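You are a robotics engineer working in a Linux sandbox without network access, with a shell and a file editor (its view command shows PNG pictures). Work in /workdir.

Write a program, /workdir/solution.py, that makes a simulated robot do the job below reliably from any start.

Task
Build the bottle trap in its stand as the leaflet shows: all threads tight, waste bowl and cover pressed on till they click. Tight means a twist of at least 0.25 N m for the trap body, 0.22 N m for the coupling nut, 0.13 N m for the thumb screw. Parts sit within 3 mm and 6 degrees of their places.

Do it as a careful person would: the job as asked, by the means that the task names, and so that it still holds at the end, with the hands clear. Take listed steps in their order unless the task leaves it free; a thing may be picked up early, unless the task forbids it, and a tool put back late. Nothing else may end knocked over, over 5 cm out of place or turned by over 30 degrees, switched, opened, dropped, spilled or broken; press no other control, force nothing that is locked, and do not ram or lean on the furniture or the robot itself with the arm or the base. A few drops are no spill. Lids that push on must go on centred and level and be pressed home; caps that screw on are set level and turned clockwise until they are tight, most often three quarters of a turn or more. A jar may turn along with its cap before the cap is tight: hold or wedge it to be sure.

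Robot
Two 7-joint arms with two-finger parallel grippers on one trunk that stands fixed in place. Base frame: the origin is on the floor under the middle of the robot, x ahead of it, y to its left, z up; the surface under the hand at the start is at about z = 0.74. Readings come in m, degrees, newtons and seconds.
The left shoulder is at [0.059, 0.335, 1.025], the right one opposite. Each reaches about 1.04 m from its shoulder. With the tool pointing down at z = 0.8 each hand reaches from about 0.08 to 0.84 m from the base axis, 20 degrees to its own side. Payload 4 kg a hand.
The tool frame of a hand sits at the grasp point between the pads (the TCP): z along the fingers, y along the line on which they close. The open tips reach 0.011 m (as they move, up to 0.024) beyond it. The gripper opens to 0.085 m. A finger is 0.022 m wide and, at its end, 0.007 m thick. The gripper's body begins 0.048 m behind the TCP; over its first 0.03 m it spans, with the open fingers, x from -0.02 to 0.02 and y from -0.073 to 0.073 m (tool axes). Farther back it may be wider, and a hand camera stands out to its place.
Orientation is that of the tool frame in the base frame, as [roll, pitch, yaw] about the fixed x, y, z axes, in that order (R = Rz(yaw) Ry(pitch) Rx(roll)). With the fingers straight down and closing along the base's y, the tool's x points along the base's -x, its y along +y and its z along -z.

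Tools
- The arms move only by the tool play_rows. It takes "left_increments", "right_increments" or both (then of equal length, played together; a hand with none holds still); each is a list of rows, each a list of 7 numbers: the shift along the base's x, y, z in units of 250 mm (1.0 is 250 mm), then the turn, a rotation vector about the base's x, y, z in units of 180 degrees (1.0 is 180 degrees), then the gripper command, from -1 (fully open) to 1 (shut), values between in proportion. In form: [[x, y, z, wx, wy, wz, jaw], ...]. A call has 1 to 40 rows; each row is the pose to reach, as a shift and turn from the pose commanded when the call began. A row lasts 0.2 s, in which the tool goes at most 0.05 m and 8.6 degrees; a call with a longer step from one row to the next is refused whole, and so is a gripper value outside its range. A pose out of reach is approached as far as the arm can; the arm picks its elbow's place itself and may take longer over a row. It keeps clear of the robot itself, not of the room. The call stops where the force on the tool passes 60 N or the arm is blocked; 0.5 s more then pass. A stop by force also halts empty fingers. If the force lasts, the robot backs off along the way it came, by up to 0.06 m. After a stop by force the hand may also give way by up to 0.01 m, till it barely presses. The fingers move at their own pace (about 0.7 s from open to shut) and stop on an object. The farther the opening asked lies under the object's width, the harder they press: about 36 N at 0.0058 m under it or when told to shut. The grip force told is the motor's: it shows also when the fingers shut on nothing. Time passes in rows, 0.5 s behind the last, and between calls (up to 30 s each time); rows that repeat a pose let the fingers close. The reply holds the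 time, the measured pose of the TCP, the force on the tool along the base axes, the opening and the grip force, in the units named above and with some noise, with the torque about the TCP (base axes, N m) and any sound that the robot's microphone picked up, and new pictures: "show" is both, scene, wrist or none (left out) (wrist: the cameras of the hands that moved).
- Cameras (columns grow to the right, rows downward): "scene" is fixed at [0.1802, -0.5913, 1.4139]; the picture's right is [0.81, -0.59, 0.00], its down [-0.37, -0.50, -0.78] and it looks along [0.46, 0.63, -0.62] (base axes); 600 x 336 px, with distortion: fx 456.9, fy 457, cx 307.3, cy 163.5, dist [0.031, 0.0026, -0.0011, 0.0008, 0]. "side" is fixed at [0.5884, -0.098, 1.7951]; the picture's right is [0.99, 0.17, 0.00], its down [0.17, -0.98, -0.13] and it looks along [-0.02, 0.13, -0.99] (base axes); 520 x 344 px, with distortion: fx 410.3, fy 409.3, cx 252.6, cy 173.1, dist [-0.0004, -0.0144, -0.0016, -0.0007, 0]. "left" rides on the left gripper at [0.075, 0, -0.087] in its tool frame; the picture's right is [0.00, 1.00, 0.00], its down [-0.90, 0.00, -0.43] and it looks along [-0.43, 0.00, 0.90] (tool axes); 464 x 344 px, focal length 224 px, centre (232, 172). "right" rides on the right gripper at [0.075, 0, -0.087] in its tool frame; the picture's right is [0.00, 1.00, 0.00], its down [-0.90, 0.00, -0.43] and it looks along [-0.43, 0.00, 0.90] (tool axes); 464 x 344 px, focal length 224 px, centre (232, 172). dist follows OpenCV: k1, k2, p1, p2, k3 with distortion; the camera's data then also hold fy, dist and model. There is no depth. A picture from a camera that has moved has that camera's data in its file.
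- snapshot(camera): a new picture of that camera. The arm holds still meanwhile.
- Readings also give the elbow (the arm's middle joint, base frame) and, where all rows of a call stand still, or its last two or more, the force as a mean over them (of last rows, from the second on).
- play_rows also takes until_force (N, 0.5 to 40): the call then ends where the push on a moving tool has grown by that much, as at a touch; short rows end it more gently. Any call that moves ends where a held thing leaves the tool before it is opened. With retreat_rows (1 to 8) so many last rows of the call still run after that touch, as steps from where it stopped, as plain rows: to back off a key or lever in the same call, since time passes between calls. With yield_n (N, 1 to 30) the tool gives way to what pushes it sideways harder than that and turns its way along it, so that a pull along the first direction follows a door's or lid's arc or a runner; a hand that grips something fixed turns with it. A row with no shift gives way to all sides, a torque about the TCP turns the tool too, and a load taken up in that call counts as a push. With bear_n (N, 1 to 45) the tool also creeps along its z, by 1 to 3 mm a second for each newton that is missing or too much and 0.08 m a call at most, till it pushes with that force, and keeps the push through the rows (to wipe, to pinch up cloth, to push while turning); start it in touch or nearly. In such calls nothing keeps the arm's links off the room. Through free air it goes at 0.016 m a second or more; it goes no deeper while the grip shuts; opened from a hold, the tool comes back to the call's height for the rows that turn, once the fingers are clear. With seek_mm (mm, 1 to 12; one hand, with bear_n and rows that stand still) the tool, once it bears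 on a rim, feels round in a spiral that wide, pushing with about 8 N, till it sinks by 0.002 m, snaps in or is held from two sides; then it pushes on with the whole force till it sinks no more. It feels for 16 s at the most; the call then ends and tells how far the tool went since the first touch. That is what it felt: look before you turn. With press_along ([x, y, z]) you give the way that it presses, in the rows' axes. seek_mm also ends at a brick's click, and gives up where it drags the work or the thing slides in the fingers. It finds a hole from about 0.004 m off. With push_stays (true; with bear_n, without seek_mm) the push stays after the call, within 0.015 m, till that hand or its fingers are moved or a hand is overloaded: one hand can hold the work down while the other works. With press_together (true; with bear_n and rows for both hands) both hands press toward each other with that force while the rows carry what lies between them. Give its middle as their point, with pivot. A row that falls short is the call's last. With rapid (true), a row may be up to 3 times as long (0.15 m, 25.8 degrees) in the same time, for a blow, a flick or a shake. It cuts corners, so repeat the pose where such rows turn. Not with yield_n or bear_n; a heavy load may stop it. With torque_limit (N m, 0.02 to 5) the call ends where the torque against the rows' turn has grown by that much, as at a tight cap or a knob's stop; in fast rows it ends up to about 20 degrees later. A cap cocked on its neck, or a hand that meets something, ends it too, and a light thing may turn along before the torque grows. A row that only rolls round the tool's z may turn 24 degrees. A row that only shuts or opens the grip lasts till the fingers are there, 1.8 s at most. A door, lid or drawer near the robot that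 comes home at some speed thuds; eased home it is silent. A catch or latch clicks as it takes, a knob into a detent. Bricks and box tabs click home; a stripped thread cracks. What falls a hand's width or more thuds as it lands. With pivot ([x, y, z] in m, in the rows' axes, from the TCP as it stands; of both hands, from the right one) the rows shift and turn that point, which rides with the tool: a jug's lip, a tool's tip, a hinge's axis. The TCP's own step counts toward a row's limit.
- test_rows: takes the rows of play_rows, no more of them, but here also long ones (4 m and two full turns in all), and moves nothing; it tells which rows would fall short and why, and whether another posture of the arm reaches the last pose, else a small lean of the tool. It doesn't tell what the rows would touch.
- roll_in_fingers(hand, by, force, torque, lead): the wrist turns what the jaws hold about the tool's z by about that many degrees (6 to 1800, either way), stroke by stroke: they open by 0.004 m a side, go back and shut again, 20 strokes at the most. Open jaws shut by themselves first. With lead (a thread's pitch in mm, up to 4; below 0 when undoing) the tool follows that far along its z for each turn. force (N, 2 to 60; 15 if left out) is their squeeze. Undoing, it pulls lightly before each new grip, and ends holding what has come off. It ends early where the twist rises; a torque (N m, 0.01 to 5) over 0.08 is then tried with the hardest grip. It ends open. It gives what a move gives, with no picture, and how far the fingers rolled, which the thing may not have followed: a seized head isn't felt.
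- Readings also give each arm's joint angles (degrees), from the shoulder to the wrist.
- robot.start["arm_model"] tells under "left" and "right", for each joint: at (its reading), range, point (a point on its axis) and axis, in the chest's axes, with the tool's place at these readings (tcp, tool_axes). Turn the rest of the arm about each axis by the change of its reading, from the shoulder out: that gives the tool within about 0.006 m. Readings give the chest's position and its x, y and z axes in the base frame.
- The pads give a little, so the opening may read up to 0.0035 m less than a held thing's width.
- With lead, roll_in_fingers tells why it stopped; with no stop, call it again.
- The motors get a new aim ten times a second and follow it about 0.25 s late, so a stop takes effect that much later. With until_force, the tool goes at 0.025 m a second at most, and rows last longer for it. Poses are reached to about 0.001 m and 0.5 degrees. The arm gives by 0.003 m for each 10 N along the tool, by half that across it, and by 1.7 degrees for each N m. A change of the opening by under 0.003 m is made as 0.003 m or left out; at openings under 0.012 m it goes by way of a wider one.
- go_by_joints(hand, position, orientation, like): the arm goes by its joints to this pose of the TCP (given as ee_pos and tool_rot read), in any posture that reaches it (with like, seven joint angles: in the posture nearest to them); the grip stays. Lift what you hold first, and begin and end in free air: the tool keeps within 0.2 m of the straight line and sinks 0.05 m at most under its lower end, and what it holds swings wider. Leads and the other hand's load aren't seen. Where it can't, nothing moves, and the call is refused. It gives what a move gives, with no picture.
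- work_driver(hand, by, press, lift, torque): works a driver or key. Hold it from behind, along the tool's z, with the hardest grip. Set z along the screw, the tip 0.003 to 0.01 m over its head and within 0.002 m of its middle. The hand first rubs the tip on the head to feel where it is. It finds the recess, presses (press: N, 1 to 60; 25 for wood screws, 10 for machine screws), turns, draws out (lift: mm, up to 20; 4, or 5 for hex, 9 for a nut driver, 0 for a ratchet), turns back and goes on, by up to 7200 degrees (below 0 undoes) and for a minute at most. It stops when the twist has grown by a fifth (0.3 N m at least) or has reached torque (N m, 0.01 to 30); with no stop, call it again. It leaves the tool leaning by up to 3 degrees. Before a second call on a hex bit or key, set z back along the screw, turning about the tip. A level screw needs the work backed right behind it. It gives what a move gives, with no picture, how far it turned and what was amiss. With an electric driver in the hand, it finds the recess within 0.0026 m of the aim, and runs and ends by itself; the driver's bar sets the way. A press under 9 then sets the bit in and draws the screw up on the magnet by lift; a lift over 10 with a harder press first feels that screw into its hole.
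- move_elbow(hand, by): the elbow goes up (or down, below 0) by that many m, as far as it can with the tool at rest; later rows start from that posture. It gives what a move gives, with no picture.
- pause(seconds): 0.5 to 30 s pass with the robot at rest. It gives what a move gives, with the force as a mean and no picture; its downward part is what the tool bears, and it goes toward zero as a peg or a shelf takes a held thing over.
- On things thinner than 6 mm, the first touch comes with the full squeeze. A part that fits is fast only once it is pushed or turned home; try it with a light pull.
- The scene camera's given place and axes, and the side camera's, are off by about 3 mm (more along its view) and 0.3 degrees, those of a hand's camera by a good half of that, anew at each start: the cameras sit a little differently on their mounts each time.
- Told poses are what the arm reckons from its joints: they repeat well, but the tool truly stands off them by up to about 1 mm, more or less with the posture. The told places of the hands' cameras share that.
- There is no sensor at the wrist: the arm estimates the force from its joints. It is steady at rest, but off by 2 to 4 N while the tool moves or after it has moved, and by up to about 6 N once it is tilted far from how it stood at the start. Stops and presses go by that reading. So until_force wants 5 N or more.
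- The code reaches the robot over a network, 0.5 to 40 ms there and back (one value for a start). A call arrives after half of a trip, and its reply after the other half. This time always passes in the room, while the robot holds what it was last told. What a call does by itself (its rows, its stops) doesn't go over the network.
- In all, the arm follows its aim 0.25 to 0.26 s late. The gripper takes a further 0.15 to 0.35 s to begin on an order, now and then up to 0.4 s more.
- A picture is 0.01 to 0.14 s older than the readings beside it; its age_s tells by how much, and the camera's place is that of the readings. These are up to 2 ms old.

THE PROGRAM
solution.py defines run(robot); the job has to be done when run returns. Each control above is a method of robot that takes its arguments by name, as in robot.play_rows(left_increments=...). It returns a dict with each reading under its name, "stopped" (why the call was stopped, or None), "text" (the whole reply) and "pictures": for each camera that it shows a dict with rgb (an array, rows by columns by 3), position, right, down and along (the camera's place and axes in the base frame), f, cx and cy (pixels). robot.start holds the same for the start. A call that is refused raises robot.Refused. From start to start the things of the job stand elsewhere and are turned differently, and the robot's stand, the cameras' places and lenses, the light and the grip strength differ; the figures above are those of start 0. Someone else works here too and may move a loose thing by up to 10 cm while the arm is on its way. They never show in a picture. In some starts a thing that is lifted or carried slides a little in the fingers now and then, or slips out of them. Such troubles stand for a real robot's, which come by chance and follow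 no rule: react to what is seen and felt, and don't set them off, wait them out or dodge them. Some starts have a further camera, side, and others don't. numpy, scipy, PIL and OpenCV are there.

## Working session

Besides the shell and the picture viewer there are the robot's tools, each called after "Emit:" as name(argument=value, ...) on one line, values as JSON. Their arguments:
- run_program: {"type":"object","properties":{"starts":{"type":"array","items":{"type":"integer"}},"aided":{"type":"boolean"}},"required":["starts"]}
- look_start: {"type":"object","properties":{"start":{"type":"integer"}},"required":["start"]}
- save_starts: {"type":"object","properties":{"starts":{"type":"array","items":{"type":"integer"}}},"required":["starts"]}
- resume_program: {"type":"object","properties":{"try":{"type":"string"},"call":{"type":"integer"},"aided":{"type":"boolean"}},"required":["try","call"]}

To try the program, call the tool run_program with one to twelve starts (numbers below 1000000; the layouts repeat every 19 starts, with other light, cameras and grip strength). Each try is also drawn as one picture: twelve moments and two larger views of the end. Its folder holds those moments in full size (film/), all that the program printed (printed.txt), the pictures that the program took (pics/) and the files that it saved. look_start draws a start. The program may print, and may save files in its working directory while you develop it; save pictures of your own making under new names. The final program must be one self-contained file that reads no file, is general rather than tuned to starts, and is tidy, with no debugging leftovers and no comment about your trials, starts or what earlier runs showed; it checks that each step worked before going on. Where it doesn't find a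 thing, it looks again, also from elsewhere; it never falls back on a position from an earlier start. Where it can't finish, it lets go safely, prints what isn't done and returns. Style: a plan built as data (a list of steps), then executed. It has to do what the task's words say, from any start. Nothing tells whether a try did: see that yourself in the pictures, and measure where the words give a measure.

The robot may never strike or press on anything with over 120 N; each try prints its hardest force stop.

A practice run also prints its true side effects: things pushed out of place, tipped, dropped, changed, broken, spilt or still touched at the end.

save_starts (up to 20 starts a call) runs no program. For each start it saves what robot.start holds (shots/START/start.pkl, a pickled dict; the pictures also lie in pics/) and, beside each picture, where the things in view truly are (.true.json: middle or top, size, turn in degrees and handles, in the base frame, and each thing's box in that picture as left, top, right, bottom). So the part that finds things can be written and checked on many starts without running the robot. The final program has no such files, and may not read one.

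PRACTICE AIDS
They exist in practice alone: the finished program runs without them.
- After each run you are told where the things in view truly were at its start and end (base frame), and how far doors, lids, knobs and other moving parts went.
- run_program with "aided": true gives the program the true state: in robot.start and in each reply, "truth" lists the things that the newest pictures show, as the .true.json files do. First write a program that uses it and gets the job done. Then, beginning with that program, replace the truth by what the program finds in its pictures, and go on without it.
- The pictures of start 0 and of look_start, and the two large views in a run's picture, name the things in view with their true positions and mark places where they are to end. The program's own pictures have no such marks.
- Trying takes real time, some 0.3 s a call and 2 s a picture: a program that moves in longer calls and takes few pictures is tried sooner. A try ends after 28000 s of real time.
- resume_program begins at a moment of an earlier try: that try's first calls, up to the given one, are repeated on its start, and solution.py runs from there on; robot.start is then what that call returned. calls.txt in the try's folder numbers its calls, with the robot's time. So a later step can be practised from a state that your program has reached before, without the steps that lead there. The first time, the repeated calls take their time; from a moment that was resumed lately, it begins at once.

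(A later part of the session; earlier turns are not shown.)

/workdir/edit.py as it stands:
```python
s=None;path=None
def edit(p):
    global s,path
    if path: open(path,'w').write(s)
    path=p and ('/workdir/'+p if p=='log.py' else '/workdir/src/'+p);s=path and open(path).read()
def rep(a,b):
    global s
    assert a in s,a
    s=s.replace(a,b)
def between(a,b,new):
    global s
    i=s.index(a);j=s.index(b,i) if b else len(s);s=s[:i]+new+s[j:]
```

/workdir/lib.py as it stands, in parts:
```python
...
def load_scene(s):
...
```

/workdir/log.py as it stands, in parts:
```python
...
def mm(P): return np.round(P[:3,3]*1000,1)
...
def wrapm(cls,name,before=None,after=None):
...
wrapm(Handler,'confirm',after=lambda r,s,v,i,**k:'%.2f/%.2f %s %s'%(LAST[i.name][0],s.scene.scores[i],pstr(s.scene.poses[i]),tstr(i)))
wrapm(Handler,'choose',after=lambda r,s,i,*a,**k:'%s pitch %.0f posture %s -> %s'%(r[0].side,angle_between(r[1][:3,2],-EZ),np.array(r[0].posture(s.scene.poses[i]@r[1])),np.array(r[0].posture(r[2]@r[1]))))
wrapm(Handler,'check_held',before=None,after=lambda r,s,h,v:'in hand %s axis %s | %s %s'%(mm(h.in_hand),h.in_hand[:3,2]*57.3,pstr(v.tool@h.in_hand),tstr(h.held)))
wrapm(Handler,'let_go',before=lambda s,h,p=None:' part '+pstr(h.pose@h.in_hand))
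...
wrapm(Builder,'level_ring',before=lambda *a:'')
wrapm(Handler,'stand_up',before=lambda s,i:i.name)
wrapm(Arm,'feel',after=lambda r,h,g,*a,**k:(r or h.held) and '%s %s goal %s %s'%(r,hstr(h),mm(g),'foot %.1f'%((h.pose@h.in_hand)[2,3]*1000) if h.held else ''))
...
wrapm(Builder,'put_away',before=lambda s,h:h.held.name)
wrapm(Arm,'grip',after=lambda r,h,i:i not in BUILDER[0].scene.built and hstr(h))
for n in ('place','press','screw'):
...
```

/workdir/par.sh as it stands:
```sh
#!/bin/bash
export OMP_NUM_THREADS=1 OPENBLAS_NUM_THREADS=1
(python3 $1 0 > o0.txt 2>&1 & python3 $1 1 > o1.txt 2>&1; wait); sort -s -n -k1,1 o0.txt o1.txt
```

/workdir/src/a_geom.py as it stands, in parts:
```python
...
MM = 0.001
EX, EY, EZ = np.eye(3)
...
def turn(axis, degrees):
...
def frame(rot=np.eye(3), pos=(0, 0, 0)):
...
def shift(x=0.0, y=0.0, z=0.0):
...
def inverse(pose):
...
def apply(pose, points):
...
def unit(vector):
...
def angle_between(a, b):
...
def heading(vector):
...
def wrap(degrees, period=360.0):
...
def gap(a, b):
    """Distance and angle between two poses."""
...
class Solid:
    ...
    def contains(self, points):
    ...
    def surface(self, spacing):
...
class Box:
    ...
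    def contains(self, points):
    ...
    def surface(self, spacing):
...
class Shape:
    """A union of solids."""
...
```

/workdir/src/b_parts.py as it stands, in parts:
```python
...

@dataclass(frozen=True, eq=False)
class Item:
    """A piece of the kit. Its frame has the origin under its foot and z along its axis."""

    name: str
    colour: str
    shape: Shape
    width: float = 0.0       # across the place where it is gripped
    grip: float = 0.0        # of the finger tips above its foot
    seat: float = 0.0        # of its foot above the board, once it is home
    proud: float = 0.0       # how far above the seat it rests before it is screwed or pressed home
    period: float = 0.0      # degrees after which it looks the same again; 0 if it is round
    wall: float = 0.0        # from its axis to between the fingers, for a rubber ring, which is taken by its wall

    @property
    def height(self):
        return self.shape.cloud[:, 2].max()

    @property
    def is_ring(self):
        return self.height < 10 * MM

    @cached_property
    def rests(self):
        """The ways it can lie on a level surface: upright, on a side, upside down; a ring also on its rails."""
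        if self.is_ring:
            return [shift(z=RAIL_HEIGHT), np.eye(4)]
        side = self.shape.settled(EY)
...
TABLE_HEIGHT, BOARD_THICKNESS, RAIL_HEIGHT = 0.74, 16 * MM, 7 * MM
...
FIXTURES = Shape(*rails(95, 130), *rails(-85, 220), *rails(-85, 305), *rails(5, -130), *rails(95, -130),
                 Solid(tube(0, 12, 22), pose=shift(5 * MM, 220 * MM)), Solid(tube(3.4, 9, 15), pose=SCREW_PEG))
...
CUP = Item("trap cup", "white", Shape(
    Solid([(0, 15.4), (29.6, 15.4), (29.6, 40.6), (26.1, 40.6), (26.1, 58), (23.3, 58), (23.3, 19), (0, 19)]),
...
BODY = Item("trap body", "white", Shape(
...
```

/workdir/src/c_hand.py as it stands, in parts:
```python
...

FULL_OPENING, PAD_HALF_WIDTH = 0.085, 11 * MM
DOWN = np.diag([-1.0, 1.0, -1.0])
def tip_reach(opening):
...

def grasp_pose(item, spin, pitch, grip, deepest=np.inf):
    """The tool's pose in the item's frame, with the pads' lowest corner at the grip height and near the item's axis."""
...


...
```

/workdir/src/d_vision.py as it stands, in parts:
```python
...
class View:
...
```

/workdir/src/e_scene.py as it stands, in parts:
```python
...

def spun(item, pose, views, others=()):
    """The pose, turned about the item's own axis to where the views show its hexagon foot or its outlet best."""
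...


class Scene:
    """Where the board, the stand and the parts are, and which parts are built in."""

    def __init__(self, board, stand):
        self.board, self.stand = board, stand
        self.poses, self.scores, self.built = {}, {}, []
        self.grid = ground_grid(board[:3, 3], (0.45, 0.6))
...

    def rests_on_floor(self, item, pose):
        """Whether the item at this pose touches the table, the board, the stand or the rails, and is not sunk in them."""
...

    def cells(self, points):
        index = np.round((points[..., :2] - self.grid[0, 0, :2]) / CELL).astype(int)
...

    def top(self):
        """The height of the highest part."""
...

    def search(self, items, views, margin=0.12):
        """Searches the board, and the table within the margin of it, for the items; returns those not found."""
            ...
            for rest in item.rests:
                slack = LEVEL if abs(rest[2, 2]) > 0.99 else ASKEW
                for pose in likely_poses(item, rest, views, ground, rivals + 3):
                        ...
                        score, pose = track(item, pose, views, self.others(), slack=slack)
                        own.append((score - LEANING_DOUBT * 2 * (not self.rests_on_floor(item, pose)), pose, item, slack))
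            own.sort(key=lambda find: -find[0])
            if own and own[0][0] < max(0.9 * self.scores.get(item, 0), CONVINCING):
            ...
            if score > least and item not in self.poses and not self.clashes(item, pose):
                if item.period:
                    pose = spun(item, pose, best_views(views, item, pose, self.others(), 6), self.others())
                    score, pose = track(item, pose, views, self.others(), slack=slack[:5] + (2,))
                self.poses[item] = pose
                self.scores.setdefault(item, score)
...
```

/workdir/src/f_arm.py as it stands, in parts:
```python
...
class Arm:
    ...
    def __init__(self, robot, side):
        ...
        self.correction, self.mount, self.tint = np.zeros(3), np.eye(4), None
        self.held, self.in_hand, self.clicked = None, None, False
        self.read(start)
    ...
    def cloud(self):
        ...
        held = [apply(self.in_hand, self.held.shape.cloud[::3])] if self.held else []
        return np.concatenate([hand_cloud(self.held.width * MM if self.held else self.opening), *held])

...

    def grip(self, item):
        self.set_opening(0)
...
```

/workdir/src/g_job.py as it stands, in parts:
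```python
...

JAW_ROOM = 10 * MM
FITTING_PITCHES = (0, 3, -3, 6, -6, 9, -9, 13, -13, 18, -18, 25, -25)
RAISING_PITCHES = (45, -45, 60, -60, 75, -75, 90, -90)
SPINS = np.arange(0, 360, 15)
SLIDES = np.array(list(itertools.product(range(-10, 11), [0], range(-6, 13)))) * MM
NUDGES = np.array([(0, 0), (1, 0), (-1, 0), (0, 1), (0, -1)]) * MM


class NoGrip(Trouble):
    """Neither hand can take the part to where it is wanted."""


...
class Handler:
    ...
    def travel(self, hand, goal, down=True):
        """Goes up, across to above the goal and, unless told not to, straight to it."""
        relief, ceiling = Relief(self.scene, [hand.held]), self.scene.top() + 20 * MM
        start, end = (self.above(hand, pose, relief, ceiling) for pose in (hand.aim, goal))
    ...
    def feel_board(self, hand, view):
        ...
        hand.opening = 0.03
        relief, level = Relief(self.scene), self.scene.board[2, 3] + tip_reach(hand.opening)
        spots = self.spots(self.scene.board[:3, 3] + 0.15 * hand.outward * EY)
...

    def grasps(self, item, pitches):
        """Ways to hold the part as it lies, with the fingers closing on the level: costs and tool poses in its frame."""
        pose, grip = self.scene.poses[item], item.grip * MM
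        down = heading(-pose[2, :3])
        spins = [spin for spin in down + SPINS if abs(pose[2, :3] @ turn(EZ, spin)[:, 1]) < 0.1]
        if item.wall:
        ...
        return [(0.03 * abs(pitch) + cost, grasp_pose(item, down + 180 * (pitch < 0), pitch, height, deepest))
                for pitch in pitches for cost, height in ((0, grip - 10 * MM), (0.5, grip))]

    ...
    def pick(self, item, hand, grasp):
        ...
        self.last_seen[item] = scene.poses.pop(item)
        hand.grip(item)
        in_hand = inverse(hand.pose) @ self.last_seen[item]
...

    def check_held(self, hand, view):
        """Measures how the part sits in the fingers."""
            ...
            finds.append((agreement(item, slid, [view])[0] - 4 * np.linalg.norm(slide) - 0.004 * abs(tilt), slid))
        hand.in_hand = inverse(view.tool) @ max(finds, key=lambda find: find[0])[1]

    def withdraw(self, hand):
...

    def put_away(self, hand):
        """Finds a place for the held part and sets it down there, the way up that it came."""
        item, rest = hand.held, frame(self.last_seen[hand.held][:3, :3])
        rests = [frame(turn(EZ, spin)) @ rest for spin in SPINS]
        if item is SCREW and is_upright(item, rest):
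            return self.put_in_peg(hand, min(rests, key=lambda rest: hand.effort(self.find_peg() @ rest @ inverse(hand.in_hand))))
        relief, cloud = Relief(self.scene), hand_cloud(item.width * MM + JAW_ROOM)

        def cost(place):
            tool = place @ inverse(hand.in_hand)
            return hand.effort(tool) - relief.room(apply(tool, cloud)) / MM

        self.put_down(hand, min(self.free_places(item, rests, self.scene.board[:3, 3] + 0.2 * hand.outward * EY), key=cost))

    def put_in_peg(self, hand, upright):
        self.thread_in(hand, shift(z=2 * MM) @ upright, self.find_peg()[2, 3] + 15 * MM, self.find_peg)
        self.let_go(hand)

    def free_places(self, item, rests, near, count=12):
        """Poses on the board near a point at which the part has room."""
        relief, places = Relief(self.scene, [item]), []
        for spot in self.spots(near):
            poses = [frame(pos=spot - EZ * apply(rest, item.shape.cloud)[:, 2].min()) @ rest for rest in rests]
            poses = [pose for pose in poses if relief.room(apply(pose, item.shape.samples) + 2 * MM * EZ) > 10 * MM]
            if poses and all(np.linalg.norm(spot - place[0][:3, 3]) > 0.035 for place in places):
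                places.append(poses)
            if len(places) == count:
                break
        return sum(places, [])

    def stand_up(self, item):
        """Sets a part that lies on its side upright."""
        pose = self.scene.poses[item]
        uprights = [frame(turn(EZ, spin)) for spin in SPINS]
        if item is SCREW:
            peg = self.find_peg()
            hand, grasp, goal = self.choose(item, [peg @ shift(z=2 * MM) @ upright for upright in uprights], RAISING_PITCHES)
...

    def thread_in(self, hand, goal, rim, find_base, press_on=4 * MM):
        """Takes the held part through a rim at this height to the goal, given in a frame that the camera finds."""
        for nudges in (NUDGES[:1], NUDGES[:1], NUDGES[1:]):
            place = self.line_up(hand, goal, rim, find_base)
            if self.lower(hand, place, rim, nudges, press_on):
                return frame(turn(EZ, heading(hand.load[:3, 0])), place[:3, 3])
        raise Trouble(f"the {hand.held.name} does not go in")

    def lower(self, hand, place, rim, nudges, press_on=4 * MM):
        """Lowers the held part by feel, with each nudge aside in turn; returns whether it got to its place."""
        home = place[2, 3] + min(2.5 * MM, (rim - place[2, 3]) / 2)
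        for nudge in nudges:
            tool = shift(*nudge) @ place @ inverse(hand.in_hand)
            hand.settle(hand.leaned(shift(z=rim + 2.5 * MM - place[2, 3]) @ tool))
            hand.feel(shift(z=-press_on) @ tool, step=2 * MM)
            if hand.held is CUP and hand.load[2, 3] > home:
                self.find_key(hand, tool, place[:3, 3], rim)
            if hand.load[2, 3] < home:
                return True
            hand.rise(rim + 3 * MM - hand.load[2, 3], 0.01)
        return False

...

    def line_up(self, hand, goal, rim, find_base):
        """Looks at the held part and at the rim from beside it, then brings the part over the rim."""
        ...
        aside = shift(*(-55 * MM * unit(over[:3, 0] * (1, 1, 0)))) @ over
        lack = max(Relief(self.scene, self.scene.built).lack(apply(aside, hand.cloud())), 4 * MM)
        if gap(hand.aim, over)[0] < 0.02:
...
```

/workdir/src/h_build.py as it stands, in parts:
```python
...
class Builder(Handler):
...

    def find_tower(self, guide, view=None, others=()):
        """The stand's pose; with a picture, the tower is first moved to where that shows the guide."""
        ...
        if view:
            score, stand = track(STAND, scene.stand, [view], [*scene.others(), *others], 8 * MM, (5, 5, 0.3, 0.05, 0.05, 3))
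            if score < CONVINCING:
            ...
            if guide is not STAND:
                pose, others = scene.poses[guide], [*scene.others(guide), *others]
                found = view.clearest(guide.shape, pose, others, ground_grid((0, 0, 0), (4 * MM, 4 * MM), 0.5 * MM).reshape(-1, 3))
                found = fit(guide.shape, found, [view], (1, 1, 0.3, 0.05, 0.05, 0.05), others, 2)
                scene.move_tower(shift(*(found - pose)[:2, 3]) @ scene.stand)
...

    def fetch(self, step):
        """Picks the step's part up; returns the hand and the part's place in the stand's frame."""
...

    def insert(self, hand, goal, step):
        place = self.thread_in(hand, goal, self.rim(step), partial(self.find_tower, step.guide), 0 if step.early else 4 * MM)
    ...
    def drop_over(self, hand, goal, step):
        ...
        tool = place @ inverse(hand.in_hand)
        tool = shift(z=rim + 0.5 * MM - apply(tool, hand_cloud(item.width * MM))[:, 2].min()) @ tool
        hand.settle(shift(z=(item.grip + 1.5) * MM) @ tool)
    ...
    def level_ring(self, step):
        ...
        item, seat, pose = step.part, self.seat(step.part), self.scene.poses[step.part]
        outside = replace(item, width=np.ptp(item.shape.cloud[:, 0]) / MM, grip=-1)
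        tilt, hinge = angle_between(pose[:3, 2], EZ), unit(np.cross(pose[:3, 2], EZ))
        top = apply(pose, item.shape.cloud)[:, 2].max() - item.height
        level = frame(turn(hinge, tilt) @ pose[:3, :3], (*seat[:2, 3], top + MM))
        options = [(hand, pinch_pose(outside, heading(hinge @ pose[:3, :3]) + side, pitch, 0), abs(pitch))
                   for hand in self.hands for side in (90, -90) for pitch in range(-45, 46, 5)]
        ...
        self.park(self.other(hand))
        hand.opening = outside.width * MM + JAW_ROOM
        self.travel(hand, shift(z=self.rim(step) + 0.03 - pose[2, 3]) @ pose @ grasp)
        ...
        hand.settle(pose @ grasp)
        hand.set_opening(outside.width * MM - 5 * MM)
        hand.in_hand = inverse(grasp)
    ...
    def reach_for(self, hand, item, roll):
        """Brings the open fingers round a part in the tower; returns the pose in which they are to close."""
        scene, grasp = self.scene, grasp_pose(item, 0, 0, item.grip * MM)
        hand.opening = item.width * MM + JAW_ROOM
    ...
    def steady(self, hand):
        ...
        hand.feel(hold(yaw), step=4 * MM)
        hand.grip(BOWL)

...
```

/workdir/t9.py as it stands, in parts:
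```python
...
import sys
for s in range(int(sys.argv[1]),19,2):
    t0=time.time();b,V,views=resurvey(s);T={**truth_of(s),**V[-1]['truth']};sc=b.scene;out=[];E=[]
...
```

```bash
cd /workdir; kill -9 6930; sleep 100; cat o0.txt o1.txt; cat /tmp/bash_jobs.1000/aa47c67de1fd/stdout | tail -5
```

```text
0 0.0 [-0.06  1.    0.  ] 2.2s
2 0.1 [ 1.   -0.03 -0.01] 1.7s
4 3.7 [ 0.2   0.97 -0.11] 2.2s
6 -2.8 [ 0.75 -0.63 -0.17] 0.9s
8 -1.1 [-0.28 -0.94 -0.17] 1.5s
10 0.7 [ 0.43  0.9  -0.1 ] 1.3s
12 2.1 [-0.11  0.99 -0.  ] 1.4s
14 -0.4 [-0.8  -0.32  0.5 ] 0.8s
16 4.7 [ 0.98  0.08 -0.2 ] 1.0s
18 1.0 [-0.56 -0.82 -0.1 ] 1.1s
1 -0.8 [-0.11  0.99 -0.  ] 2.3s
3 2.4 [-0.05 -1.   -0.02] 2.0s
5 5.1 [-0.98 -0.03  0.17] 2.0s
7 2.0 [-0.01  1.   -0.  ] 1.3s
9 1.3 [-0.  1. -0.] 1.2s
11 4.1 [-0.99  0.08 -0.13] 1.3s
13 -3.7 [ 0.74 -0.67 -0.08] 1.4s
15 1.1 [ 0.38  0.92 -0.11] 1.1s
17 1.8 [ 0.56 -0.5  -0.67] 0.9s
0 0.0 [-0.06  1.    0.  ] 2.2s
1 -0.8 [-0.11  0.99 -0.  ] 2.3s
2 0.1 [ 1.   -0.03 -0.01] 1.7s
3 2.4 [-0.05 -1.   -0.02] 2.0s
4 3.7 [ 0.2   0.97 -0.11] 2.2s
```

```bash
cd /workdir; cat > ed1.py <<'E'
from edit import *
edit('e_scene.py')
between('def spun(','class Scene','''def keyed(pose, views, others=()):
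    """The cup's pose, turned about its axis to where the views show the edges of its hexagon foot."""
    barrel, foot = (Shape(solid) for solid in CUP.shape.solids)
    turns, scores = [frame(turn(EZ, spin)) for spin in np.arange(CUP.period)], 0
    for view in views:
        centred = fit(barrel, pose, [view], (2, 2, 0.3, 0.3, 0.3, 0.3), others)
        scores += np.array([view.clarity(foot, centred @ spin, [(barrel, centred), *others])[0] for spin in turns])
    return pose @ turns[ndimage.gaussian_filter1d(scores, 2, mode="wrap").argmax()]


''')
between('    def rests_on_floor(','    def cells(','''    def clearance(self, item, pose):
        """How far the item at this pose is above the floor, or a ring above the rails; below 0 if it is sunk in."""
        points = apply(pose, item.shape.cloud)
        on_rails = FIXTURES.contains(apply(inverse(self.board), points) * (1, 1, 0) + EZ * RAIL_HEIGHT / 2)
        return np.min(points[:, 2] - self.floor(points) - RAIL_HEIGHT * on_rails * item.is_ring)

''')
rep('''                        own.append((score - LEANING_DOUBT * 2 * (not self.rests_on_floor(item, pose)), pose, item, slack))
''','''                        afloat = abs(self.clearance(item, pose)) > 4 * MM
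                        own.append((score - 2 * LEANING_DOUBT * afloat, pose, item, slack))
''')
between('                if item.period:\n','                self.poses[item] = pose','''                if item.period:
                    score, pose = track(item, self.spun(item, pose, views), views, self.others(), slack=slack)
''')
rep('''    def search(self, items, views''','''    def spun(self, item, pose, views):
        """The pose, turned about the item's own axis to where the views bear it out best."""
        others = self.others()
        views = best_views(views, item, pose, others, 6)
        if item is CUP:
            return keyed(pose, views, others)
        return max((pose @ frame(turn(EZ, spin)) for spin in range(0, 360, 10)),
                   key=lambda option: agreement(item, option, views, others)[0] + 10 * min(self.clearance(item, option), 0))

    def search(self, items, views''')
rep("                    score, pose = track(item, self.spun(item, pose, views), views, self.others(), slack=slack)\n",
    "                    slack = slack[:5] + (0.3,) if item is CUP else slack\n                    score, pose = track(item, self.spun(item, pose, views), views, self.others(), slack=slack)\n")
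edit(None)
E
python3 ed1.py; sed -i 's/^for s in range(int(sys.argv\[1\]),19,2):/import gc\nfor s in [x for x in (2,3,5,14,15,16,17,18)][int(sys.argv[1])::2]:\n    b=V=views=sc=None;gc.collect()/' t9.py; ./par.sh t9.py
```

```text
2 39s [-0.9 -0.7  0.5] cupyaw -1.8 out [ 0.98 -0.01 -0.21] [('cup seal', [-0.2, 0.0, -0.1], 0, 0, 0.47)]
3 40s [-0.5 -0.8  0.6] cupyaw 1.2 out [-0.04 -0.97 -0.23] []
5 38s [0.7 0.9 0.6] cupyaw 1.1 out [-0.97 -0.02  0.25] [('cup seal', [-0.1, 0.2, -0.2], 0, 0, 0.48)]
14 38s [-0.9  0.1  0.7] cupyaw 0.4 out [ 0.87  0.34 -0.36] []
15 38s [1.  0.3 0.7] cupyaw 2.1 out [ 0.37  0.9  -0.21] []
16 37s [-0.6  1.   0.6] cupyaw -0.1 out [ 0.95  0.08 -0.3 ] [('cup seal', [0.1, 0.0, -0.2], 0, 0, 0.47)]
17 39s [0.1 0.9 0.6] cupyaw -0.1 out [ 0.67 -0.61 -0.43] [('thumb screw', [-1.3, -2.0, 0.5], 89, 90, 0.71)]
18 39s [ 1.  -0.6  0.6] cupyaw -1.1 out [-0.55 -0.81 -0.2 ] [('cup seal', [0.1, 0.0, -0.2], 0, 0, 0.46)]
```

```bash
cd /workdir; cat > ed1.py <<'E'
from edit import *
edit('g_job.py')
rep('''for pitch in pitches for cost, height in ((0, grip - 10 * MM), (0.5, grip))]''','''for pitch in pitches for cost, height in ((0, grip - item.proud * MM), (0.5, grip))]''')
rep("RAISING_PITCHES = (45, -45, 60, -60, 75, -75, 90, -90)","RAISING_PITCHES = (40, -40, 50, -50, 60, -60, 70, -70, 80, -80, 90, -90)")
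rep('''        down = heading(-pose[2, :3])
''','''        down = heading(-pose[2, :3]) if pose[2, 2] < 0.999 else 0
''')
edit(None)
E
python3 ed1.py; cat > t11.py <<'E'
from lib import *
import sys
for s in range(int(sys.argv[1]),19,2):
    b=load_scene(s);sc=b.scene;out=[]
    for st in PLAN:
        if st.skill is not Builder.place: continue
        it=st.part;up=is_upright(it,sc.poses[it])
        spins=np.arange(0,360,60 if it is CUP else 15)
        goals=[b.seat(it,sp,it.proud+st.early) for sp in spins]
        try:
            h,g,goal=b.choose(it,goals,FITTING_PITCHES if up else RAISING_PITCHES,lift=b.rim(st)+8*MM-goals[0][2,3])
            r=Relief(sc,[it]).room(apply(sc.poses[it]@g,hand_cloud(it.width*MM+JAW_ROOM)))
            out.append('%s%s%.0f%s'%(it.name.split()[-1][:4]+('' if up else '*')+':',h.side[0],angle_between(g[:3,2],-EZ),'' if r>0.011 else '(%d)'%(r*1000)))
        except NoGrip: out.append(it.name.upper()+':NONE')
        sc.poses[it]=b.seat(it,-90);sc.built.append(it)
    print(s,*out,flush=True)
E
time ./par.sh t11.py
```

```text
0 cup:l0 siev:l0 seal:l0 body:l0 pipe:l0 wash:l0 ring:l0 nut:l0 bowl:l0 gask:l0 wash:r6 stra:r9 THUMB SCREW:NONE cove:r9
1 cup:r0 siev:l0 seal:l0 body:l0 pipe:l0 wash:l0 ring:l0 nut:l0 bowl:r0 gask:r0 wash:r0 stra:r0 scre*:r50 cove:r0
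2 cup:l0 siev:l0 seal:l0 TRAP BODY:NONE pipe:l0 wash:l0 ring:l0 nut:l0 bowl:l0 gask:l0 wash:r0 stra:r0 scre*:l40 cove:r0
3 cup:r0 siev:r0 seal:l0 TRAP BODY:NONE pipe:l9 wash:r0 ring:l6 nut:l6 bowl:r0 gask:r0 wash:r0 stra:r0 THUMB SCREW:NONE cove:r0
4 cup:r0 siev:r0 seal:l0 TRAP BODY:NONE pipe:l9 wash:r0 ring:l3 nut:l6 bowl:r0 gask:r0 wash:r0 stra:r0 THUMB SCREW:NONE cove:r0
5 cup:r0 siev:l0 seal:l0 body*:l60 pipe:l9 wash:r0 ring:l6 nut:r0 bowl:r0 gask:r0 wash:r0 stra:r0 scre*:r50 cove:r0
6 cup:l0 siev:l0 seal:l0 body*:l80(4) pipe:l0 wash:l0 ring:l0 nut:l0 bowl:l0 gask:l0 wash:r0 stra:r0 scre*:r40 cove:r0
7 cup:l0 siev:l0 seal:l0 body:l0 pipe:l0 wash:l0 ring:l0 nut:l0 bowl:r0 gask:r0 wash:r0 stra:r0 scre*:l80(8) cove:r0
8 cup:r0 siev:r0 CUP SEAL:NONE body*:l80(4) pipe:r9 wash:r0 ring:r9 nut:l18 bowl:r3 gask:r0 wash:r3 stra:r3 scre*:r70 cove:r9
9 cup:l0 siev:l0 seal:l0 body:l0 pipe:l0 wash:l0 ring:l3 nut:l0 bowl:r0 gask:r0 wash:r0 stra:r0 THUMB SCREW:NONE cove:r0
10 cup:l0 siev:l0 seal:l0 TRAP BODY:NONE pipe:l0 wash:l0 ring:l3 nut:l0 bowl:l0 gask:l0 wash:r6 stra:l6 scre*:r40 cove:r9
11 cup:r0 siev:r0 seal:l0 TRAP BODY:NONE pipe:l9 wash:r0 ring:l6(8) nut:l6 bowl:r0 gask:r0 wash:r0 stra:r0 scre*:r80(8) cove:r0
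12 cup:l0 siev:l0 seal:l0 body:l0 pipe:l0 wash:l0 ring:l0 nut:l0 bowl:r0 gask:r0 wash:r0 stra:r0 THUMB SCREW:NONE cove:r0
13 cup:l0 siev:r0 seal:l0 TRAP BODY:NONE pipe:l0 wash:l0 ring:l0 nut:l0 bowl:r0 gask:r0 wash:r0 stra:r0 scre*:r90(8) cove:r0
14 cup:l0 siev:l0 seal:l0 TRAP BODY:NONE pipe:l0 wash:l0 ring:l0 nut:l0 bowl:r0 gask:r0 wash:r0 stra:r13 scre*:r90(8) cove:r0
15 cup:l0 siev:l0 seal:l0 body*:l80 pipe:r0 wash:l0 ring:l3 nut:l0 bowl:r0 gask:r0 wash:r0 stra:r0 scre*:r90 cove:r0
16 cup:l0 siev:l0 seal:l0 body*:r50 pipe:l0 wash:l0 ring:l0 nut:l0 bowl:r0 gask:l0 wash:r0 stra:l0 scre*:r40 cove:r0
17 cup:l0 siev:r0 seal:l0 body*:l80 pipe:l0 wash:l0 ring:l0 nut:r0 bowl:r0 gask:r0 wash:r0 stra:r0 scre*:r50 cove:r0
18 cup:l0 siev:l0 seal:l0 TRAP BODY:NONE pipe:l0 wash:l0 ring:l0 nut:l0 bowl:r0 gask:r0 wash:r0 stra:r0 scre*:l40 cove:r0
real	0m50.798s
user	1m34.074s
sys	0m2.637s
```

```bash
cd /workdir; cat > t12.py <<'E'
from lib import *
for s,it in [(x,BODY) for x in (2,3,4,10,11,13,14,18)]+[(x,SCREW) for x in (0,3,4,9,12)]:
    b=load_scene(s);sc=b.scene
    for st in PLAN:
        if st.part is it: break
        sc.poses[st.part]=b.seat(st.part,-90);sc.built.append(st.part)
    P=sc.poses[it];rel=Relief(sc,[it]);out=[]
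    for c,g in b.grasps(it,(40,-40,60,-60,80,-80,90,-90,100,-100)):
        if item_hit:=it.shape.contains(apply(g,hand_cloud(it.width*MM+JAW_ROOM/2))).any(): continue
        if it is SCREW and c>0.03*angle_between(g[:3,2],-EZ)+0.1: continue
        if g[:3,0]@EZ<0: 
            pass
        h=min(b.hands,key=lambda h:h.posture(P@g)[0]);po=h.posture(P@g)
        out.append('%d[%.2f %.0f %.0f|%d]'%(angle_between(g[:3,2],-EZ),*po,rel.room(apply(P@g,hand_cloud(it.width*MM+JAW_ROOM)))*1000))
    print(s,np.round(P[:3,3],2),np.round(P[:2,2],1),*out)
print(h.longest)
E
python3 t12.py
```

```text
2 [0.62 0.39 0.79] [-0. -1.] 39[0.62 81 -137|0] 39[0.62 81 43|0] 59[0.59 66 -127|0] 59[0.59 66 53|0] 80[0.57 54 -107|0] 80[0.57 54 73|0]
3 [0.72 0.21 0.79] [-1.  0.] 39[0.35 45 -178|0] 39[0.35 45 2|0] 59[0.43 7 -110|0] 59[0.43 7 70|0] 80[0.54 37 -13|0] 80[0.54 37 167|0]
4 [0.65 0.23 0.79] [ 1.  -0.2] 39[0.93 139 -179|0] 39[0.93 139 1|0] 59[0.85 124 -179|8] 59[0.85 124 1|8] 80[0.75 107 -179|12] 80[0.75 107 1|12]
10 [0.67 0.31 0.79] [ 0.9 -0.4] 39[0.93 136 -157|0] 39[0.93 136 23|0] 59[0.85 122 -160|0] 59[0.85 122 20|0] 80[0.75 107 -160|12] 80[0.75 107 20|0]
11 [0.71 0.15 0.79] [0.1 1. ] 39[0.69 86 120|0] 39[0.69 86 -60|0] 59[0.68 74 110|0] 59[0.68 74 -70|0] 80[0.67 69 95|0] 80[0.67 69 -85|0]
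13 [0.66 0.29 0.79] [-0.7 -0.7] 39[0.48 53 -147|0] 39[0.48 53 33|0] 59[0.50 40 -114|0] 59[0.50 40 66|0] 80[0.54 43 -73|0] 80[0.54 43 107|0]
14 [0.65 0.38 0.79] [ 0.4 -0.9] 39[0.76 119 -121|0] 40[0.76 119 59|0] 59[0.70 93 -129|0] 59[0.70 93 51|0] 80[0.65 70 -122|0] 80[0.65 70 58|0]
18 [0.68 0.19 0.79] [-0.8  0.6] 39[0.36 44 173|0] 39[0.36 44 -7|0] 59[0.43 16 108|0] 59[0.43 16 -72|0] 80[0.53 37 32|0] 80[0.53 37 -148|0]
0 [ 0.68 -0.27  0.76] [1.  0.1] 39[0.91 136 -177|0] 39[0.91 136 3|0] 59[0.82 121 -177|0] 59[0.82 121 3|0] 80[0.71 88 -177|12] 80[0.71 88 3|0] 89[0.66 63 -177|12] 89[0.66 63 3|0] 100[0.60 42 -176|0] 100[0.60 42 4|0]
3 [ 0.51 -0.17  0.76] [0.8 0.6] 39[0.75 107 110|0] 40[0.75 107 -70|0] 59[0.67 91 168|0] 59[0.67 91 -12|0] 80[0.56 57 166|0] 80[0.56 57 -14|0] 89[0.51 40 162|0] 89[0.51 40 -18|0] 100[0.45 23 152|0] 100[0.45 23 -28|0]
4 [ 0.65 -0.27  0.76] [-0.6  0.8] 39[0.51 53 141|0] 39[0.51 53 -39|0] 59[0.52 42 110|0] 59[0.52 42 -70|0] 80[0.56 46 72|0] 80[0.56 46 -108|0] 89[0.59 54 59|0] 89[0.59 54 -121|0] 100[0.62 64 50|0] 100[0.62 64 -130|0]
9 [ 0.58 -0.32  0.76] [0.4 0.9] 39[0.69 101 142|0] 39[0.69 101 -38|0] 59[0.63 76 141|0] 59[0.63 76 -39|0] 80[0.56 54 129|0] 80[0.56 54 -51|0] 89[0.53 44 117|0] 89[0.53 44 -63|0] 100[0.51 38 98|0] 100[0.51 38 -82|0]
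12 [ 0.44 -0.28  0.76] [1.  0.1] 39[0.68 111 -179|0] 39[0.68 111 1|0] 59[0.59 81 -179|0] 59[0.59 81 1|0] 80[0.49 51 -179|0] 80[0.49 51 1|0] 89[0.43 34 -179|0] 89[0.43 34 1|0] 100[0.37 16 -178|0] 100[0.37 16 2|0]
0.7272348327742275
```

```bash
cd /workdir; cat > ed1.py <<'E'
from edit import *
edit('e_scene.py')
rep("slack = LEVEL if abs(rest[2, 2]) > 0.99 else ASKEW","slack = ASKEW if item is BODY and abs(rest[2, 2]) < 0.99 else LEVEL")
edit('c_hand.py')
between('def grasp_pose(',None,'''@dataclass(frozen=True, eq=False)
class Grasp:
    """A way to hold a part: the tool's pose in the part's frame, the width between the pads, and how poor a way it is."""

    tool: np.ndarray
    width: float
    cost: float = 0.0

    @property
    def opening(self):
        return self.width + JAW_ROOM


def clasp(width, grip, spin=0.0, pitch=0.0, deepest=np.inf):
    """A grasp across a part's axis, with the pads' lowest corner at the grip height, at most so deep past the axis."""
    cosine, sine, reach = np.cos(np.radians(pitch)), np.sin(np.radians(abs(pitch))), tip_reach(width)
    past_axis = min(max(PAD_HALF_WIDTH * (2 * cosine - max(0, 1 - abs(pitch) / 30)), 10 * MM), deepest)
    along = (past_axis - reach * sine - PAD_HALF_WIDTH * abs(cosine)) * np.sign(pitch)
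    tool = frame(tool_rotation(0, pitch), (along, 0, grip + reach * cosine + PAD_HALF_WIDTH * sine))
    return Grasp(frame(turn(EZ, spin)) @ tool, width)


def pinch(width, grip, spin, pitch, aside=0.0):
    """A grasp with the middle of the finger tips at the grip height, this far aside from the part's axis."""
    tips = frame(tool_rotation(0, pitch), (0, aside, grip))
    return Grasp(frame(turn(EZ, spin)) @ tips @ shift(z=-tip_reach(width)), width)
''')
rep("FULL_OPENING, PAD_HALF_WIDTH = 0.085, 11 * MM","FULL_OPENING, PAD_HALF_WIDTH, JAW_ROOM = 0.085, 11 * MM, 10 * MM")
edit('b_parts.py')
rep('''    @cached_property
    def rests(self):''','''    def span(self, low, high):
        """Its greatest width between two heights, in mm."""
        points = self.shape.solids[0].surface(2 * MM)
        return round(2 * np.hypot(*points[(points[:, 2] >= low) & (points[:, 2] <= high), :2].T).max() / MM, 1)

    @cached_property
    def rests(self):''')
edit('f_arm.py')
rep("self.held, self.in_hand, self.clicked = None, None, False","self.held, self.in_hand, self.held_width, self.clicked = None, None, 0.0, False")
rep("hand_cloud(self.held.width * MM if self.held else self.opening)","hand_cloud(self.held_width if self.held else self.opening)")
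between('    def grip(self',None,'''    def grip(self, item, width):
        self.set_opening(0)
        self.held_width = width
        if abs(self.width - width) > 4 * MM:
            raise Trouble(f"the fingers missed the {item.name}")

    def holds(self):
        return self.held is not None and abs(self.width - self.held_width) < 4.5 * MM
''')
edit('g_job.py')
rep('JAW_ROOM = 10 * MM\n','')
rep("RAISING_PITCHES = (40, -40, 50, -50, 60, -60, 70, -70, 80, -80, 90, -90)","RAISING_PITCHES = (40, -40, 50, -50, 60, -60, 70, -70)\nCARRYING_PITCHES = (90, -90, 75, -75, 105, -105, 60, -60, 120, -120)")
rep('''NUDGES = np.array([(0, 0), (1, 0), (-1, 0), (0, 1), (0, -1)]) * MM


class NoGrip(Trouble):
    """Neither hand can take the part to where it is wanted."""
''','''NUDGES = [np.eye(4), shift(x=MM), shift(x=-MM), shift(y=MM), shift(y=-MM)]
KEY_NUDGES = [frame(turn(EZ, spin)) for spin in (3, -3, 7, -7)]
''')
between('    def grasps(self','    def check_held(','''    def grasps(self, item, pose, anyhow=False):
        """Ways to hold the part at this pose with the fingers closing on the level: for fitting it, or just anyhow."""
        width, grip = item.width * MM, item.grip * MM
        down = heading(-pose[2, :3]) if pose[2, 2] < 0.999 else 0
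        spins = [spin for spin in down + SPINS if abs(pose[2, :3] @ turn(EZ, spin)[:, 1]) < 0.1]
        if item.wall:
            return [replace(pinch(width, grip, spin, pitch, side * item.wall * MM), cost=0.4 * abs(pitch))
                    for pitch in FITTING_PITCHES[:9] for spin in spins for side in (1, -1)]
        if is_upright(item, pose):
            to_rails = wrap(heading(pose[:3, 1]) + np.array(spins) - heading(self.scene.board[:3, 0]), 180)
            across_rails = item.is_ring * (np.abs(to_rails) > 38)
            return [replace(clasp(width, grip, spin, pitch), cost=0.15 * abs(pitch) + 6 * across)
                    for pitch in FITTING_PITCHES for spin, across in zip(spins, across_rails)]
        holds = [(width, grip - item.proud * MM, 0), (width, grip, 0.5)]
        if anyhow:
            holds += [(item.span(height, height + 0.022) * MM, height, 20 * abs(height + 0.011 - item.height / 2))
                      for height in np.arange(-4 * MM, item.height - 12 * MM, 5 * MM)]
        grasps = []
        for width, height, cost in holds:
            middle = apply(pose, EZ * (height + PAD_HALF_WIDTH))
            deepest = middle[2] - self.scene.floor(middle) - 2 * MM
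            grasps += [replace(clasp(width, height, down + 180 * (pitch < 0), pitch, deepest),
                               cost=cost + 0.03 * abs(abs(pitch) - (90 if anyhow else 45)))
                       for pitch in (CARRYING_PITCHES if anyhow else RAISING_PITCHES)]
        return grasps

    def choose(self, item, pose, goals, lift=0.0, anyhow=False):
        """The handiest hand, grasp and goal for taking the part to a goal and up to the lift above it, or None."""
        scene = self.scene
        at_part, at_goal = (scene.relief(item, *scene.built * scene.on_tower(place)) for place in (pose, goals[0]))

        def crowding(relief, place, grasp):
            room = relief.room(apply(place @ grasp.tool, hand_cloud(grasp.opening)))
            return 0.25 * (relief.MARGINS[0] - room) / MM if room else np.inf

        def repeats(hand, grasp):
            return sum(part is item and user is hand and gap(used.tool, grasp.tool)[1] < 20
                       for part, user, used in self.used_grips)

        options = [(grasp.cost + hand.effort(pose @ grasp.tool) + repeats(hand, grasp), hand, grasp)
                   for grasp in self.grasps(item, pose, anyhow) for hand in self.hands]
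        best, least = None, np.inf
        for cost, hand, grasp in sorted(options, key=lambda option: option[0]):
            if cost >= least:
                break
            cost += crowding(at_part, pose, grasp)
            if cost >= least or item.shape.contains(apply(grasp.tool, hand_cloud(grasp.width + JAW_ROOM / 2))).any():
                continue
            efforts = [max(hand.effort(shift(z=height) @ goal @ grasp.tool) for height in (0, lift)) for goal in goals]
            for index in np.argsort(efforts)[:40]:
                total = cost + efforts[index]
                total += crowding(at_goal, goals[index], grasp) if total < least else 0
                if total < least:
                    best, least = (hand, grasp, goals[index]), total
        return best

    # -- picking up and putting down

    def pick(self, item, hand, grasp):
        """Goes to the part, looks again, grips it and lifts it."""
        scene = self.scene
        self.used_grips.append((item, hand, grasp))
        self.park(self.other(hand))
        hand.opening = grasp.opening
        self.travel(hand, scene.poses[item] @ grasp.tool, down=False)
        self.confirm(hand.look(), item)
        tool = scene.poses[item] @ grasp.tool
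        hover = apply(scene.poses[item], item.shape.cloud)[:, 2].max() + 20 * MM - apply(tool, hand.cloud())[:, 2].min()
        hand.move(hand.leaned(shift(z=hover) @ tool))
        self.confirm(hand.look(), item, neighbours=False)
        tool = scene.poses[item] @ grasp.tool
        hand.settle(hand.leaned(shift(z=hover - 15 * MM) @ tool))
        if hand.feel(tool, step=4 * MM) and hand.pose[2, 3] > tool[2, 3] + MM:
            raise Trouble(f"the fingers met something beside the {item.name}")
        hand.settle(tool)
        self.last_seen[item] = scene.poses.pop(item)
        hand.grip(item, grasp.width)
        in_hand, middle = inverse(hand.pose) @ self.last_seen[item], EZ * apply(grasp.tool, EZ * tip_reach(grasp.width))[2]
        in_hand[1, 3] += apply(inverse(grasp.tool), middle)[1] - apply(in_hand, middle)[1]
        hand.held, hand.in_hand = item, in_hand
        hand.rise(0.03, 0.01)

''')
rep('''        hand.in_hand = inverse(view.tool) @ max(finds, key=lambda find: find[0])[1]
''','''        pose = max(finds, key=lambda find: find[0])[1]
        hand.in_hand = inverse(view.tool) @ (keyed(pose, [view]) if item is CUP else pose)
''')
between('    def put_away(','    def thread_in(','''    def put_away(self, hand):
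        """Finds a place for the held part and sets it down there, the way up that it came."""
        item, relief, cloud = hand.held, self.scene.relief(), hand_cloud(hand.held_width + JAW_ROOM)

        def cost(place):
            tool = place @ inverse(hand.in_hand)
            return hand.effort(tool) - relief.room(apply(tool, cloud)) / MM

        near = self.scene.board[:3, 3] + 0.2 * hand.outward * EY
        self.put_down(hand, min(itertools.islice(self.free_places(item, self.last_seen[item], near), 150), key=cost))

    def free_places(self, item, pose, near):
        """Poses on the board at which the part has room when it is this way up, the nearest to a point first."""
        relief, rest = self.scene.relief(item), frame(pose[:3, :3])
        rest = shift(*-apply(rest, item.shape.middle)[:2], -apply(rest, item.shape.cloud)[:, 2].min()) @ rest
        for spot in self.spots(near):
            for spin in SPINS[::2]:
                place = frame(turn(EZ, spin), spot) @ rest
                if relief.room(apply(place, item.shape.samples) + 2 * MM * EZ) > 10 * MM:
                    yield place

    def relocate(self, item, near, suits):
        """Carries a part to a free place that suits; returns whether there was a way to."""
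        pose = self.scene.poses[item]
        places = filter(suits, self.free_places(item, pose, near))
        for _ in range(4):
            goals = list(itertools.islice(places, 12))
            way = goals and self.choose(item, pose, goals, anyhow=True)
            if way:
                self.pick(item, *way[:2])
                self.put_down(way[0], way[2])
                self.search([item])
                return True
        return False

''')
between('    def thread_in(','    def line_up(','''    def thread_in(self, hand, goal, rim, find_base, press_on=4 * MM):
        """Takes the held part through a rim at this height to the goal, given in a frame that the camera finds."""
        for nudges in (NUDGES[:1], NUDGES[:1], KEY_NUDGES * (hand.held is CUP) + NUDGES[1:]):
            place = self.line_up(hand, goal, rim, find_base)
            if self.lower(hand, place, rim, nudges, press_on):
                return frame(turn(EZ, heading(hand.load[:3, 0])), place[:3, 3])
        raise Trouble(f"the {hand.held.name} does not go in")

    def lower(self, hand, place, rim, nudges, press_on=4 * MM):
        """Lowers the held part by feel, with each nudge in turn; returns whether it got to its place."""
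        home = place[2, 3] + min(2.5 * MM, (rim - place[2, 3]) / 2)
        for nudge in nudges:
            tool = place @ nudge @ inverse(hand.in_hand)
            hand.settle(hand.leaned(shift(z=rim + 2.5 * MM - place[2, 3]) @ tool))
            hand.feel(shift(z=-press_on) @ tool, step=2 * MM)
            if hand.load[2, 3] < home:
                return True
            hand.rise(rim + 3 * MM - hand.load[2, 3], 0.01)
        return False

''')
import re,edit as E
E.s=E.s.replace('Relief(self.scene, [hand.held])','self.scene.relief()').replace('Relief(self.scene, self.scene.built)','self.scene.relief(*self.scene.built)').replace('Relief(self.scene)','self.scene.relief()')
edit('e_scene.py')
rep('''    def top(self):''','''    def relief(self, *without):
        key = [pose.tobytes() for pose in (self.stand, *(pose for _, pose in self.others(*without)))]
        if self.reliefs.get(without, [None])[0] != key:
            self.reliefs = {**dict(list(self.reliefs.items())[-1:]), without: (key, Relief(self, without))}
        return self.reliefs[without][1]

    def top(self):''')
rep("self.poses, self.scores, self.built = {}, {}, []","self.poses, self.scores, self.built, self.reliefs = {}, {}, [], {}")
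edit('h_build.py')
between('    def fetch(','    def insert(','''    def way_in(self, step, pose):
        """The hand, the grasp and the goal with which the step's part gets from this pose to its place, or None."""
        item = step.part
        spins = np.arange(0, 360, 60 if item is CUP else 15) + OUTLET_HEADING * (item is BODY)
        goals = [self.seat(item, spin, item.proud + step.early) for spin in spins]
        return self.choose(item, pose, goals, self.rim(step) + 8 * MM - goals[0][2, 3])

    def make_way(self, step):
        """Moves the step's part to where it can be taken, or else its nearest neighbour farther off."""
        scene, spot = self.scene, self.scene.poses[step.part][:3, 3]
        if self.relocate(step.part, spot, partial(self.way_in, step)):
            return
        loose = [item for item in scene.poses if item is not step.part and item not in scene.built]
        for item in sorted(loose, key=lambda item: np.linalg.norm(
                apply(scene.poses[item], item.shape.samples) - spot, axis=1).min()):
            if self.relocate(item, spot, lambda place: np.linalg.norm(place[:3, 3] - spot) > 0.17):
                return
        raise Trouble(f"no hand can get at the {step.part.name}")

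    def fetch(self, step):
        """Picks the step's part up; returns the hand and the part's place in the stand's frame."""
        item, scene = step.part, self.scene
        for _ in range(4):
            if item.is_ring and scene.poses[item][2, 2] < 0:
                scene.poses[item] = scene.poses[item] @ frame(turn(EX, 180), EZ * item.height)
            way = self.way_in(step, scene.poses[item])
            if way:
                self.pick(item, *way[:2])
                return way[0], inverse(scene.stand) @ way[2]
            self.make_way(step)
        raise Trouble(f"no hand can get at the {item.name}")

''')
rep("hand_cloud(item.width * MM))[:, 2].min()","hand_cloud(hand.held_width))[:, 2].min()")
between('        outside = replace(item','        tilt, hinge','''        outside = np.ptp(item.shape.cloud[:, 0])
''')
rep("pinch_pose(outside, heading(hinge @ pose[:3, :3]) + side, pitch, 0)","pinch(outside, -MM, heading(hinge @ pose[:3, :3]) + side, pitch).tool")
rep("outside.width * MM + JAW_ROOM","outside + JAW_ROOM")
rep("outside.width * MM - 5 * MM","outside - 5 * MM")
E.s=E.s.replace("grasp_pose(item, 0, 0, item.grip * MM)","clasp(item.width * MM, item.grip * MM).tool").replace("hand.grip(item)","hand.grip(item, item.width * MM)").replace("hand.grip(BOWL)","hand.grip(BOWL, 0.05)")
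rep('''                found = view.clearest(guide.shape, pose, others, ground_grid((0, 0, 0), (4 * MM, 4 * MM), 0.5 * MM).reshape(-1, 3))
''','''                topmost = [(item.shape, scene.poses[item]) for item in {guide, *scene.built[-3:]}]
                found = clearest(topmost, [view], 4 * MM, load) @ pose
''')
rep('''    def find_tower(self, guide, view=None, others=()):''','''    def find_tower(self, guide, view=None, load=()):''')
rep("[*scene.others(), *others], 8 * MM","[*scene.others(), *load], 8 * MM")
rep("[*scene.others(guide), *others]","[*scene.others(guide), *load]")
edit('log.py')
between("wrapm(Handler,'choose'","wrapm(Handler,'check_held'","wrapm(Handler,'pick',before=lambda s,i,h,g:'%s %s pitch %.0f w %.0f posture %s'%(i.name,h.side,angle_between(g.tool[:3,2],-EZ),g.width*1000,np.array(h.posture(s.scene.poses[i]@g.tool))))\n")
rep("wrapm(Handler,'stand_up',before=lambda s,i:i.name)","wrapm(Handler,'relocate',before=lambda s,i,*a:i.name)")
rep("wrapm(Arm,'grip',after=lambda r,h,i:","wrapm(Arm,'grip',after=lambda r,h,i,w:")
edit(None)
E
python3 ed1.py; cat > t11.py <<'E'
from lib import *
import sys
for s in range(int(sys.argv[1]),19,2):
    b=load_scene(s);sc=b.scene;out=[]
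    def pick(it,h,g):
        r=sc.relief(it).room(apply(sc.poses[it]@g.tool,hand_cloud(g.opening)));h.held=it
        if r<0.011 or angle_between(g.tool[:3,2],-EZ)>10: out.append('%s:%s%.0f%s'%(it.name.split()[-1][:5],h.side[0],angle_between(g.tool[:3,2],-EZ),'' if r>0.011 else '(%d)'%(r*1000)))
    def put(h,goal): sc.poses[h.held]=goal;out.append('->%s%s'%(np.round(goal[:2,3],2),np.round(goal[:2,2],1)))
    b.pick=pick;b.put_down=put;b.search=lambda i:None
    P=sc.poses[SCREW];ax=unit(P[:3,2]*(1,1,0));sc.poses[SCREW]=frame(np.c_[np.cross(EZ,ax),EZ,ax],[*P[:2,3],sc.board[2,3]+0.0088])
    t=time.time()
    for st in PLAN:
        if st.skill is not Builder.place: continue
        it=st.part
        try: b.fetch(st)
        except Trouble as e: out.append(it.name.upper()+':NONE')
        sc.poses[it]=b.seat(it,-90);sc.built.append(it)
    print(s,'%.0fs'%(time.time()-t),*out,flush=True)
E
time timeout 550 ./par.sh t11.py
```

```text
0 5s screw:r105 ->[ 0.65 -0.26][ 0.9 -0.5] screw:r70
1 5s screw:r50
2 4s body:l105 ->[0.63 0.32][0.5 0.9] body:l70 screw:l40
3 5s body:l90 ->[0.72 0.18][-0.5  0.9] body:l70(4) screw:r90(8) ->[ 0.49 -0.19][0.8 0.6] screw:l70(8)
4 5s body:l90 ->[0.63 0.19][0.7 0.7] body:l70 screw:r105 ->[ 0.65 -0.25][-0.4 -0.9] screw:r40(4)
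5 5s body:l60 screw:r50
6 4s body:l90 ->[0.68 0.32][-0.8  0.6] body:l70 screw:r40
7 4s screw:l70(4)
8 10s ->[0.66 0.04][-0. -0.] body:l90 ->[0.77 0.24][-1.  -0.2] body:l70(8) nut:l18 screw:r70(8)
9 5s screw:r90 ->[ 0.55 -0.33][1.  0.1] screw:r70
10 5s body:l90 ->[0.71 0.29][-0.1  1. ] body:l60 screw:r40
11 5s body:l90 ->[0.71 0.18][-0.9 -0.4] body:l70 ring:l6(8) screw:r50(4)
12 4s screw:r50
13 5s body:l90 ->[0.68 0.28][-0.7  0.7] body:l40 screw:r70(8)
14 5s body:l90 ->[0.5  0.32][-0.2 -1. ] body:r60 strai:r13 screw:r90(8) ->[ 0.52 -0.27][-1.   0.1] screw:l40
15 5s body:l105 ->[0.58 0.22][ 0.6 -0.8] body:l70 screw:r90 ->[ 0.54 -0.3 ][-1.   0.2] screw:l40
16 4s body:r50 screw:r40
17 5s body:l90 ->[0.66 0.25][-0.7  0.7] body:l40 screw:r50
18 5s body:l90 ->[0.67 0.18][-0.4  0.9] body:l70 screw:l40
real	0m51.834s
user	1m31.933s
sys	0m1.888s
```

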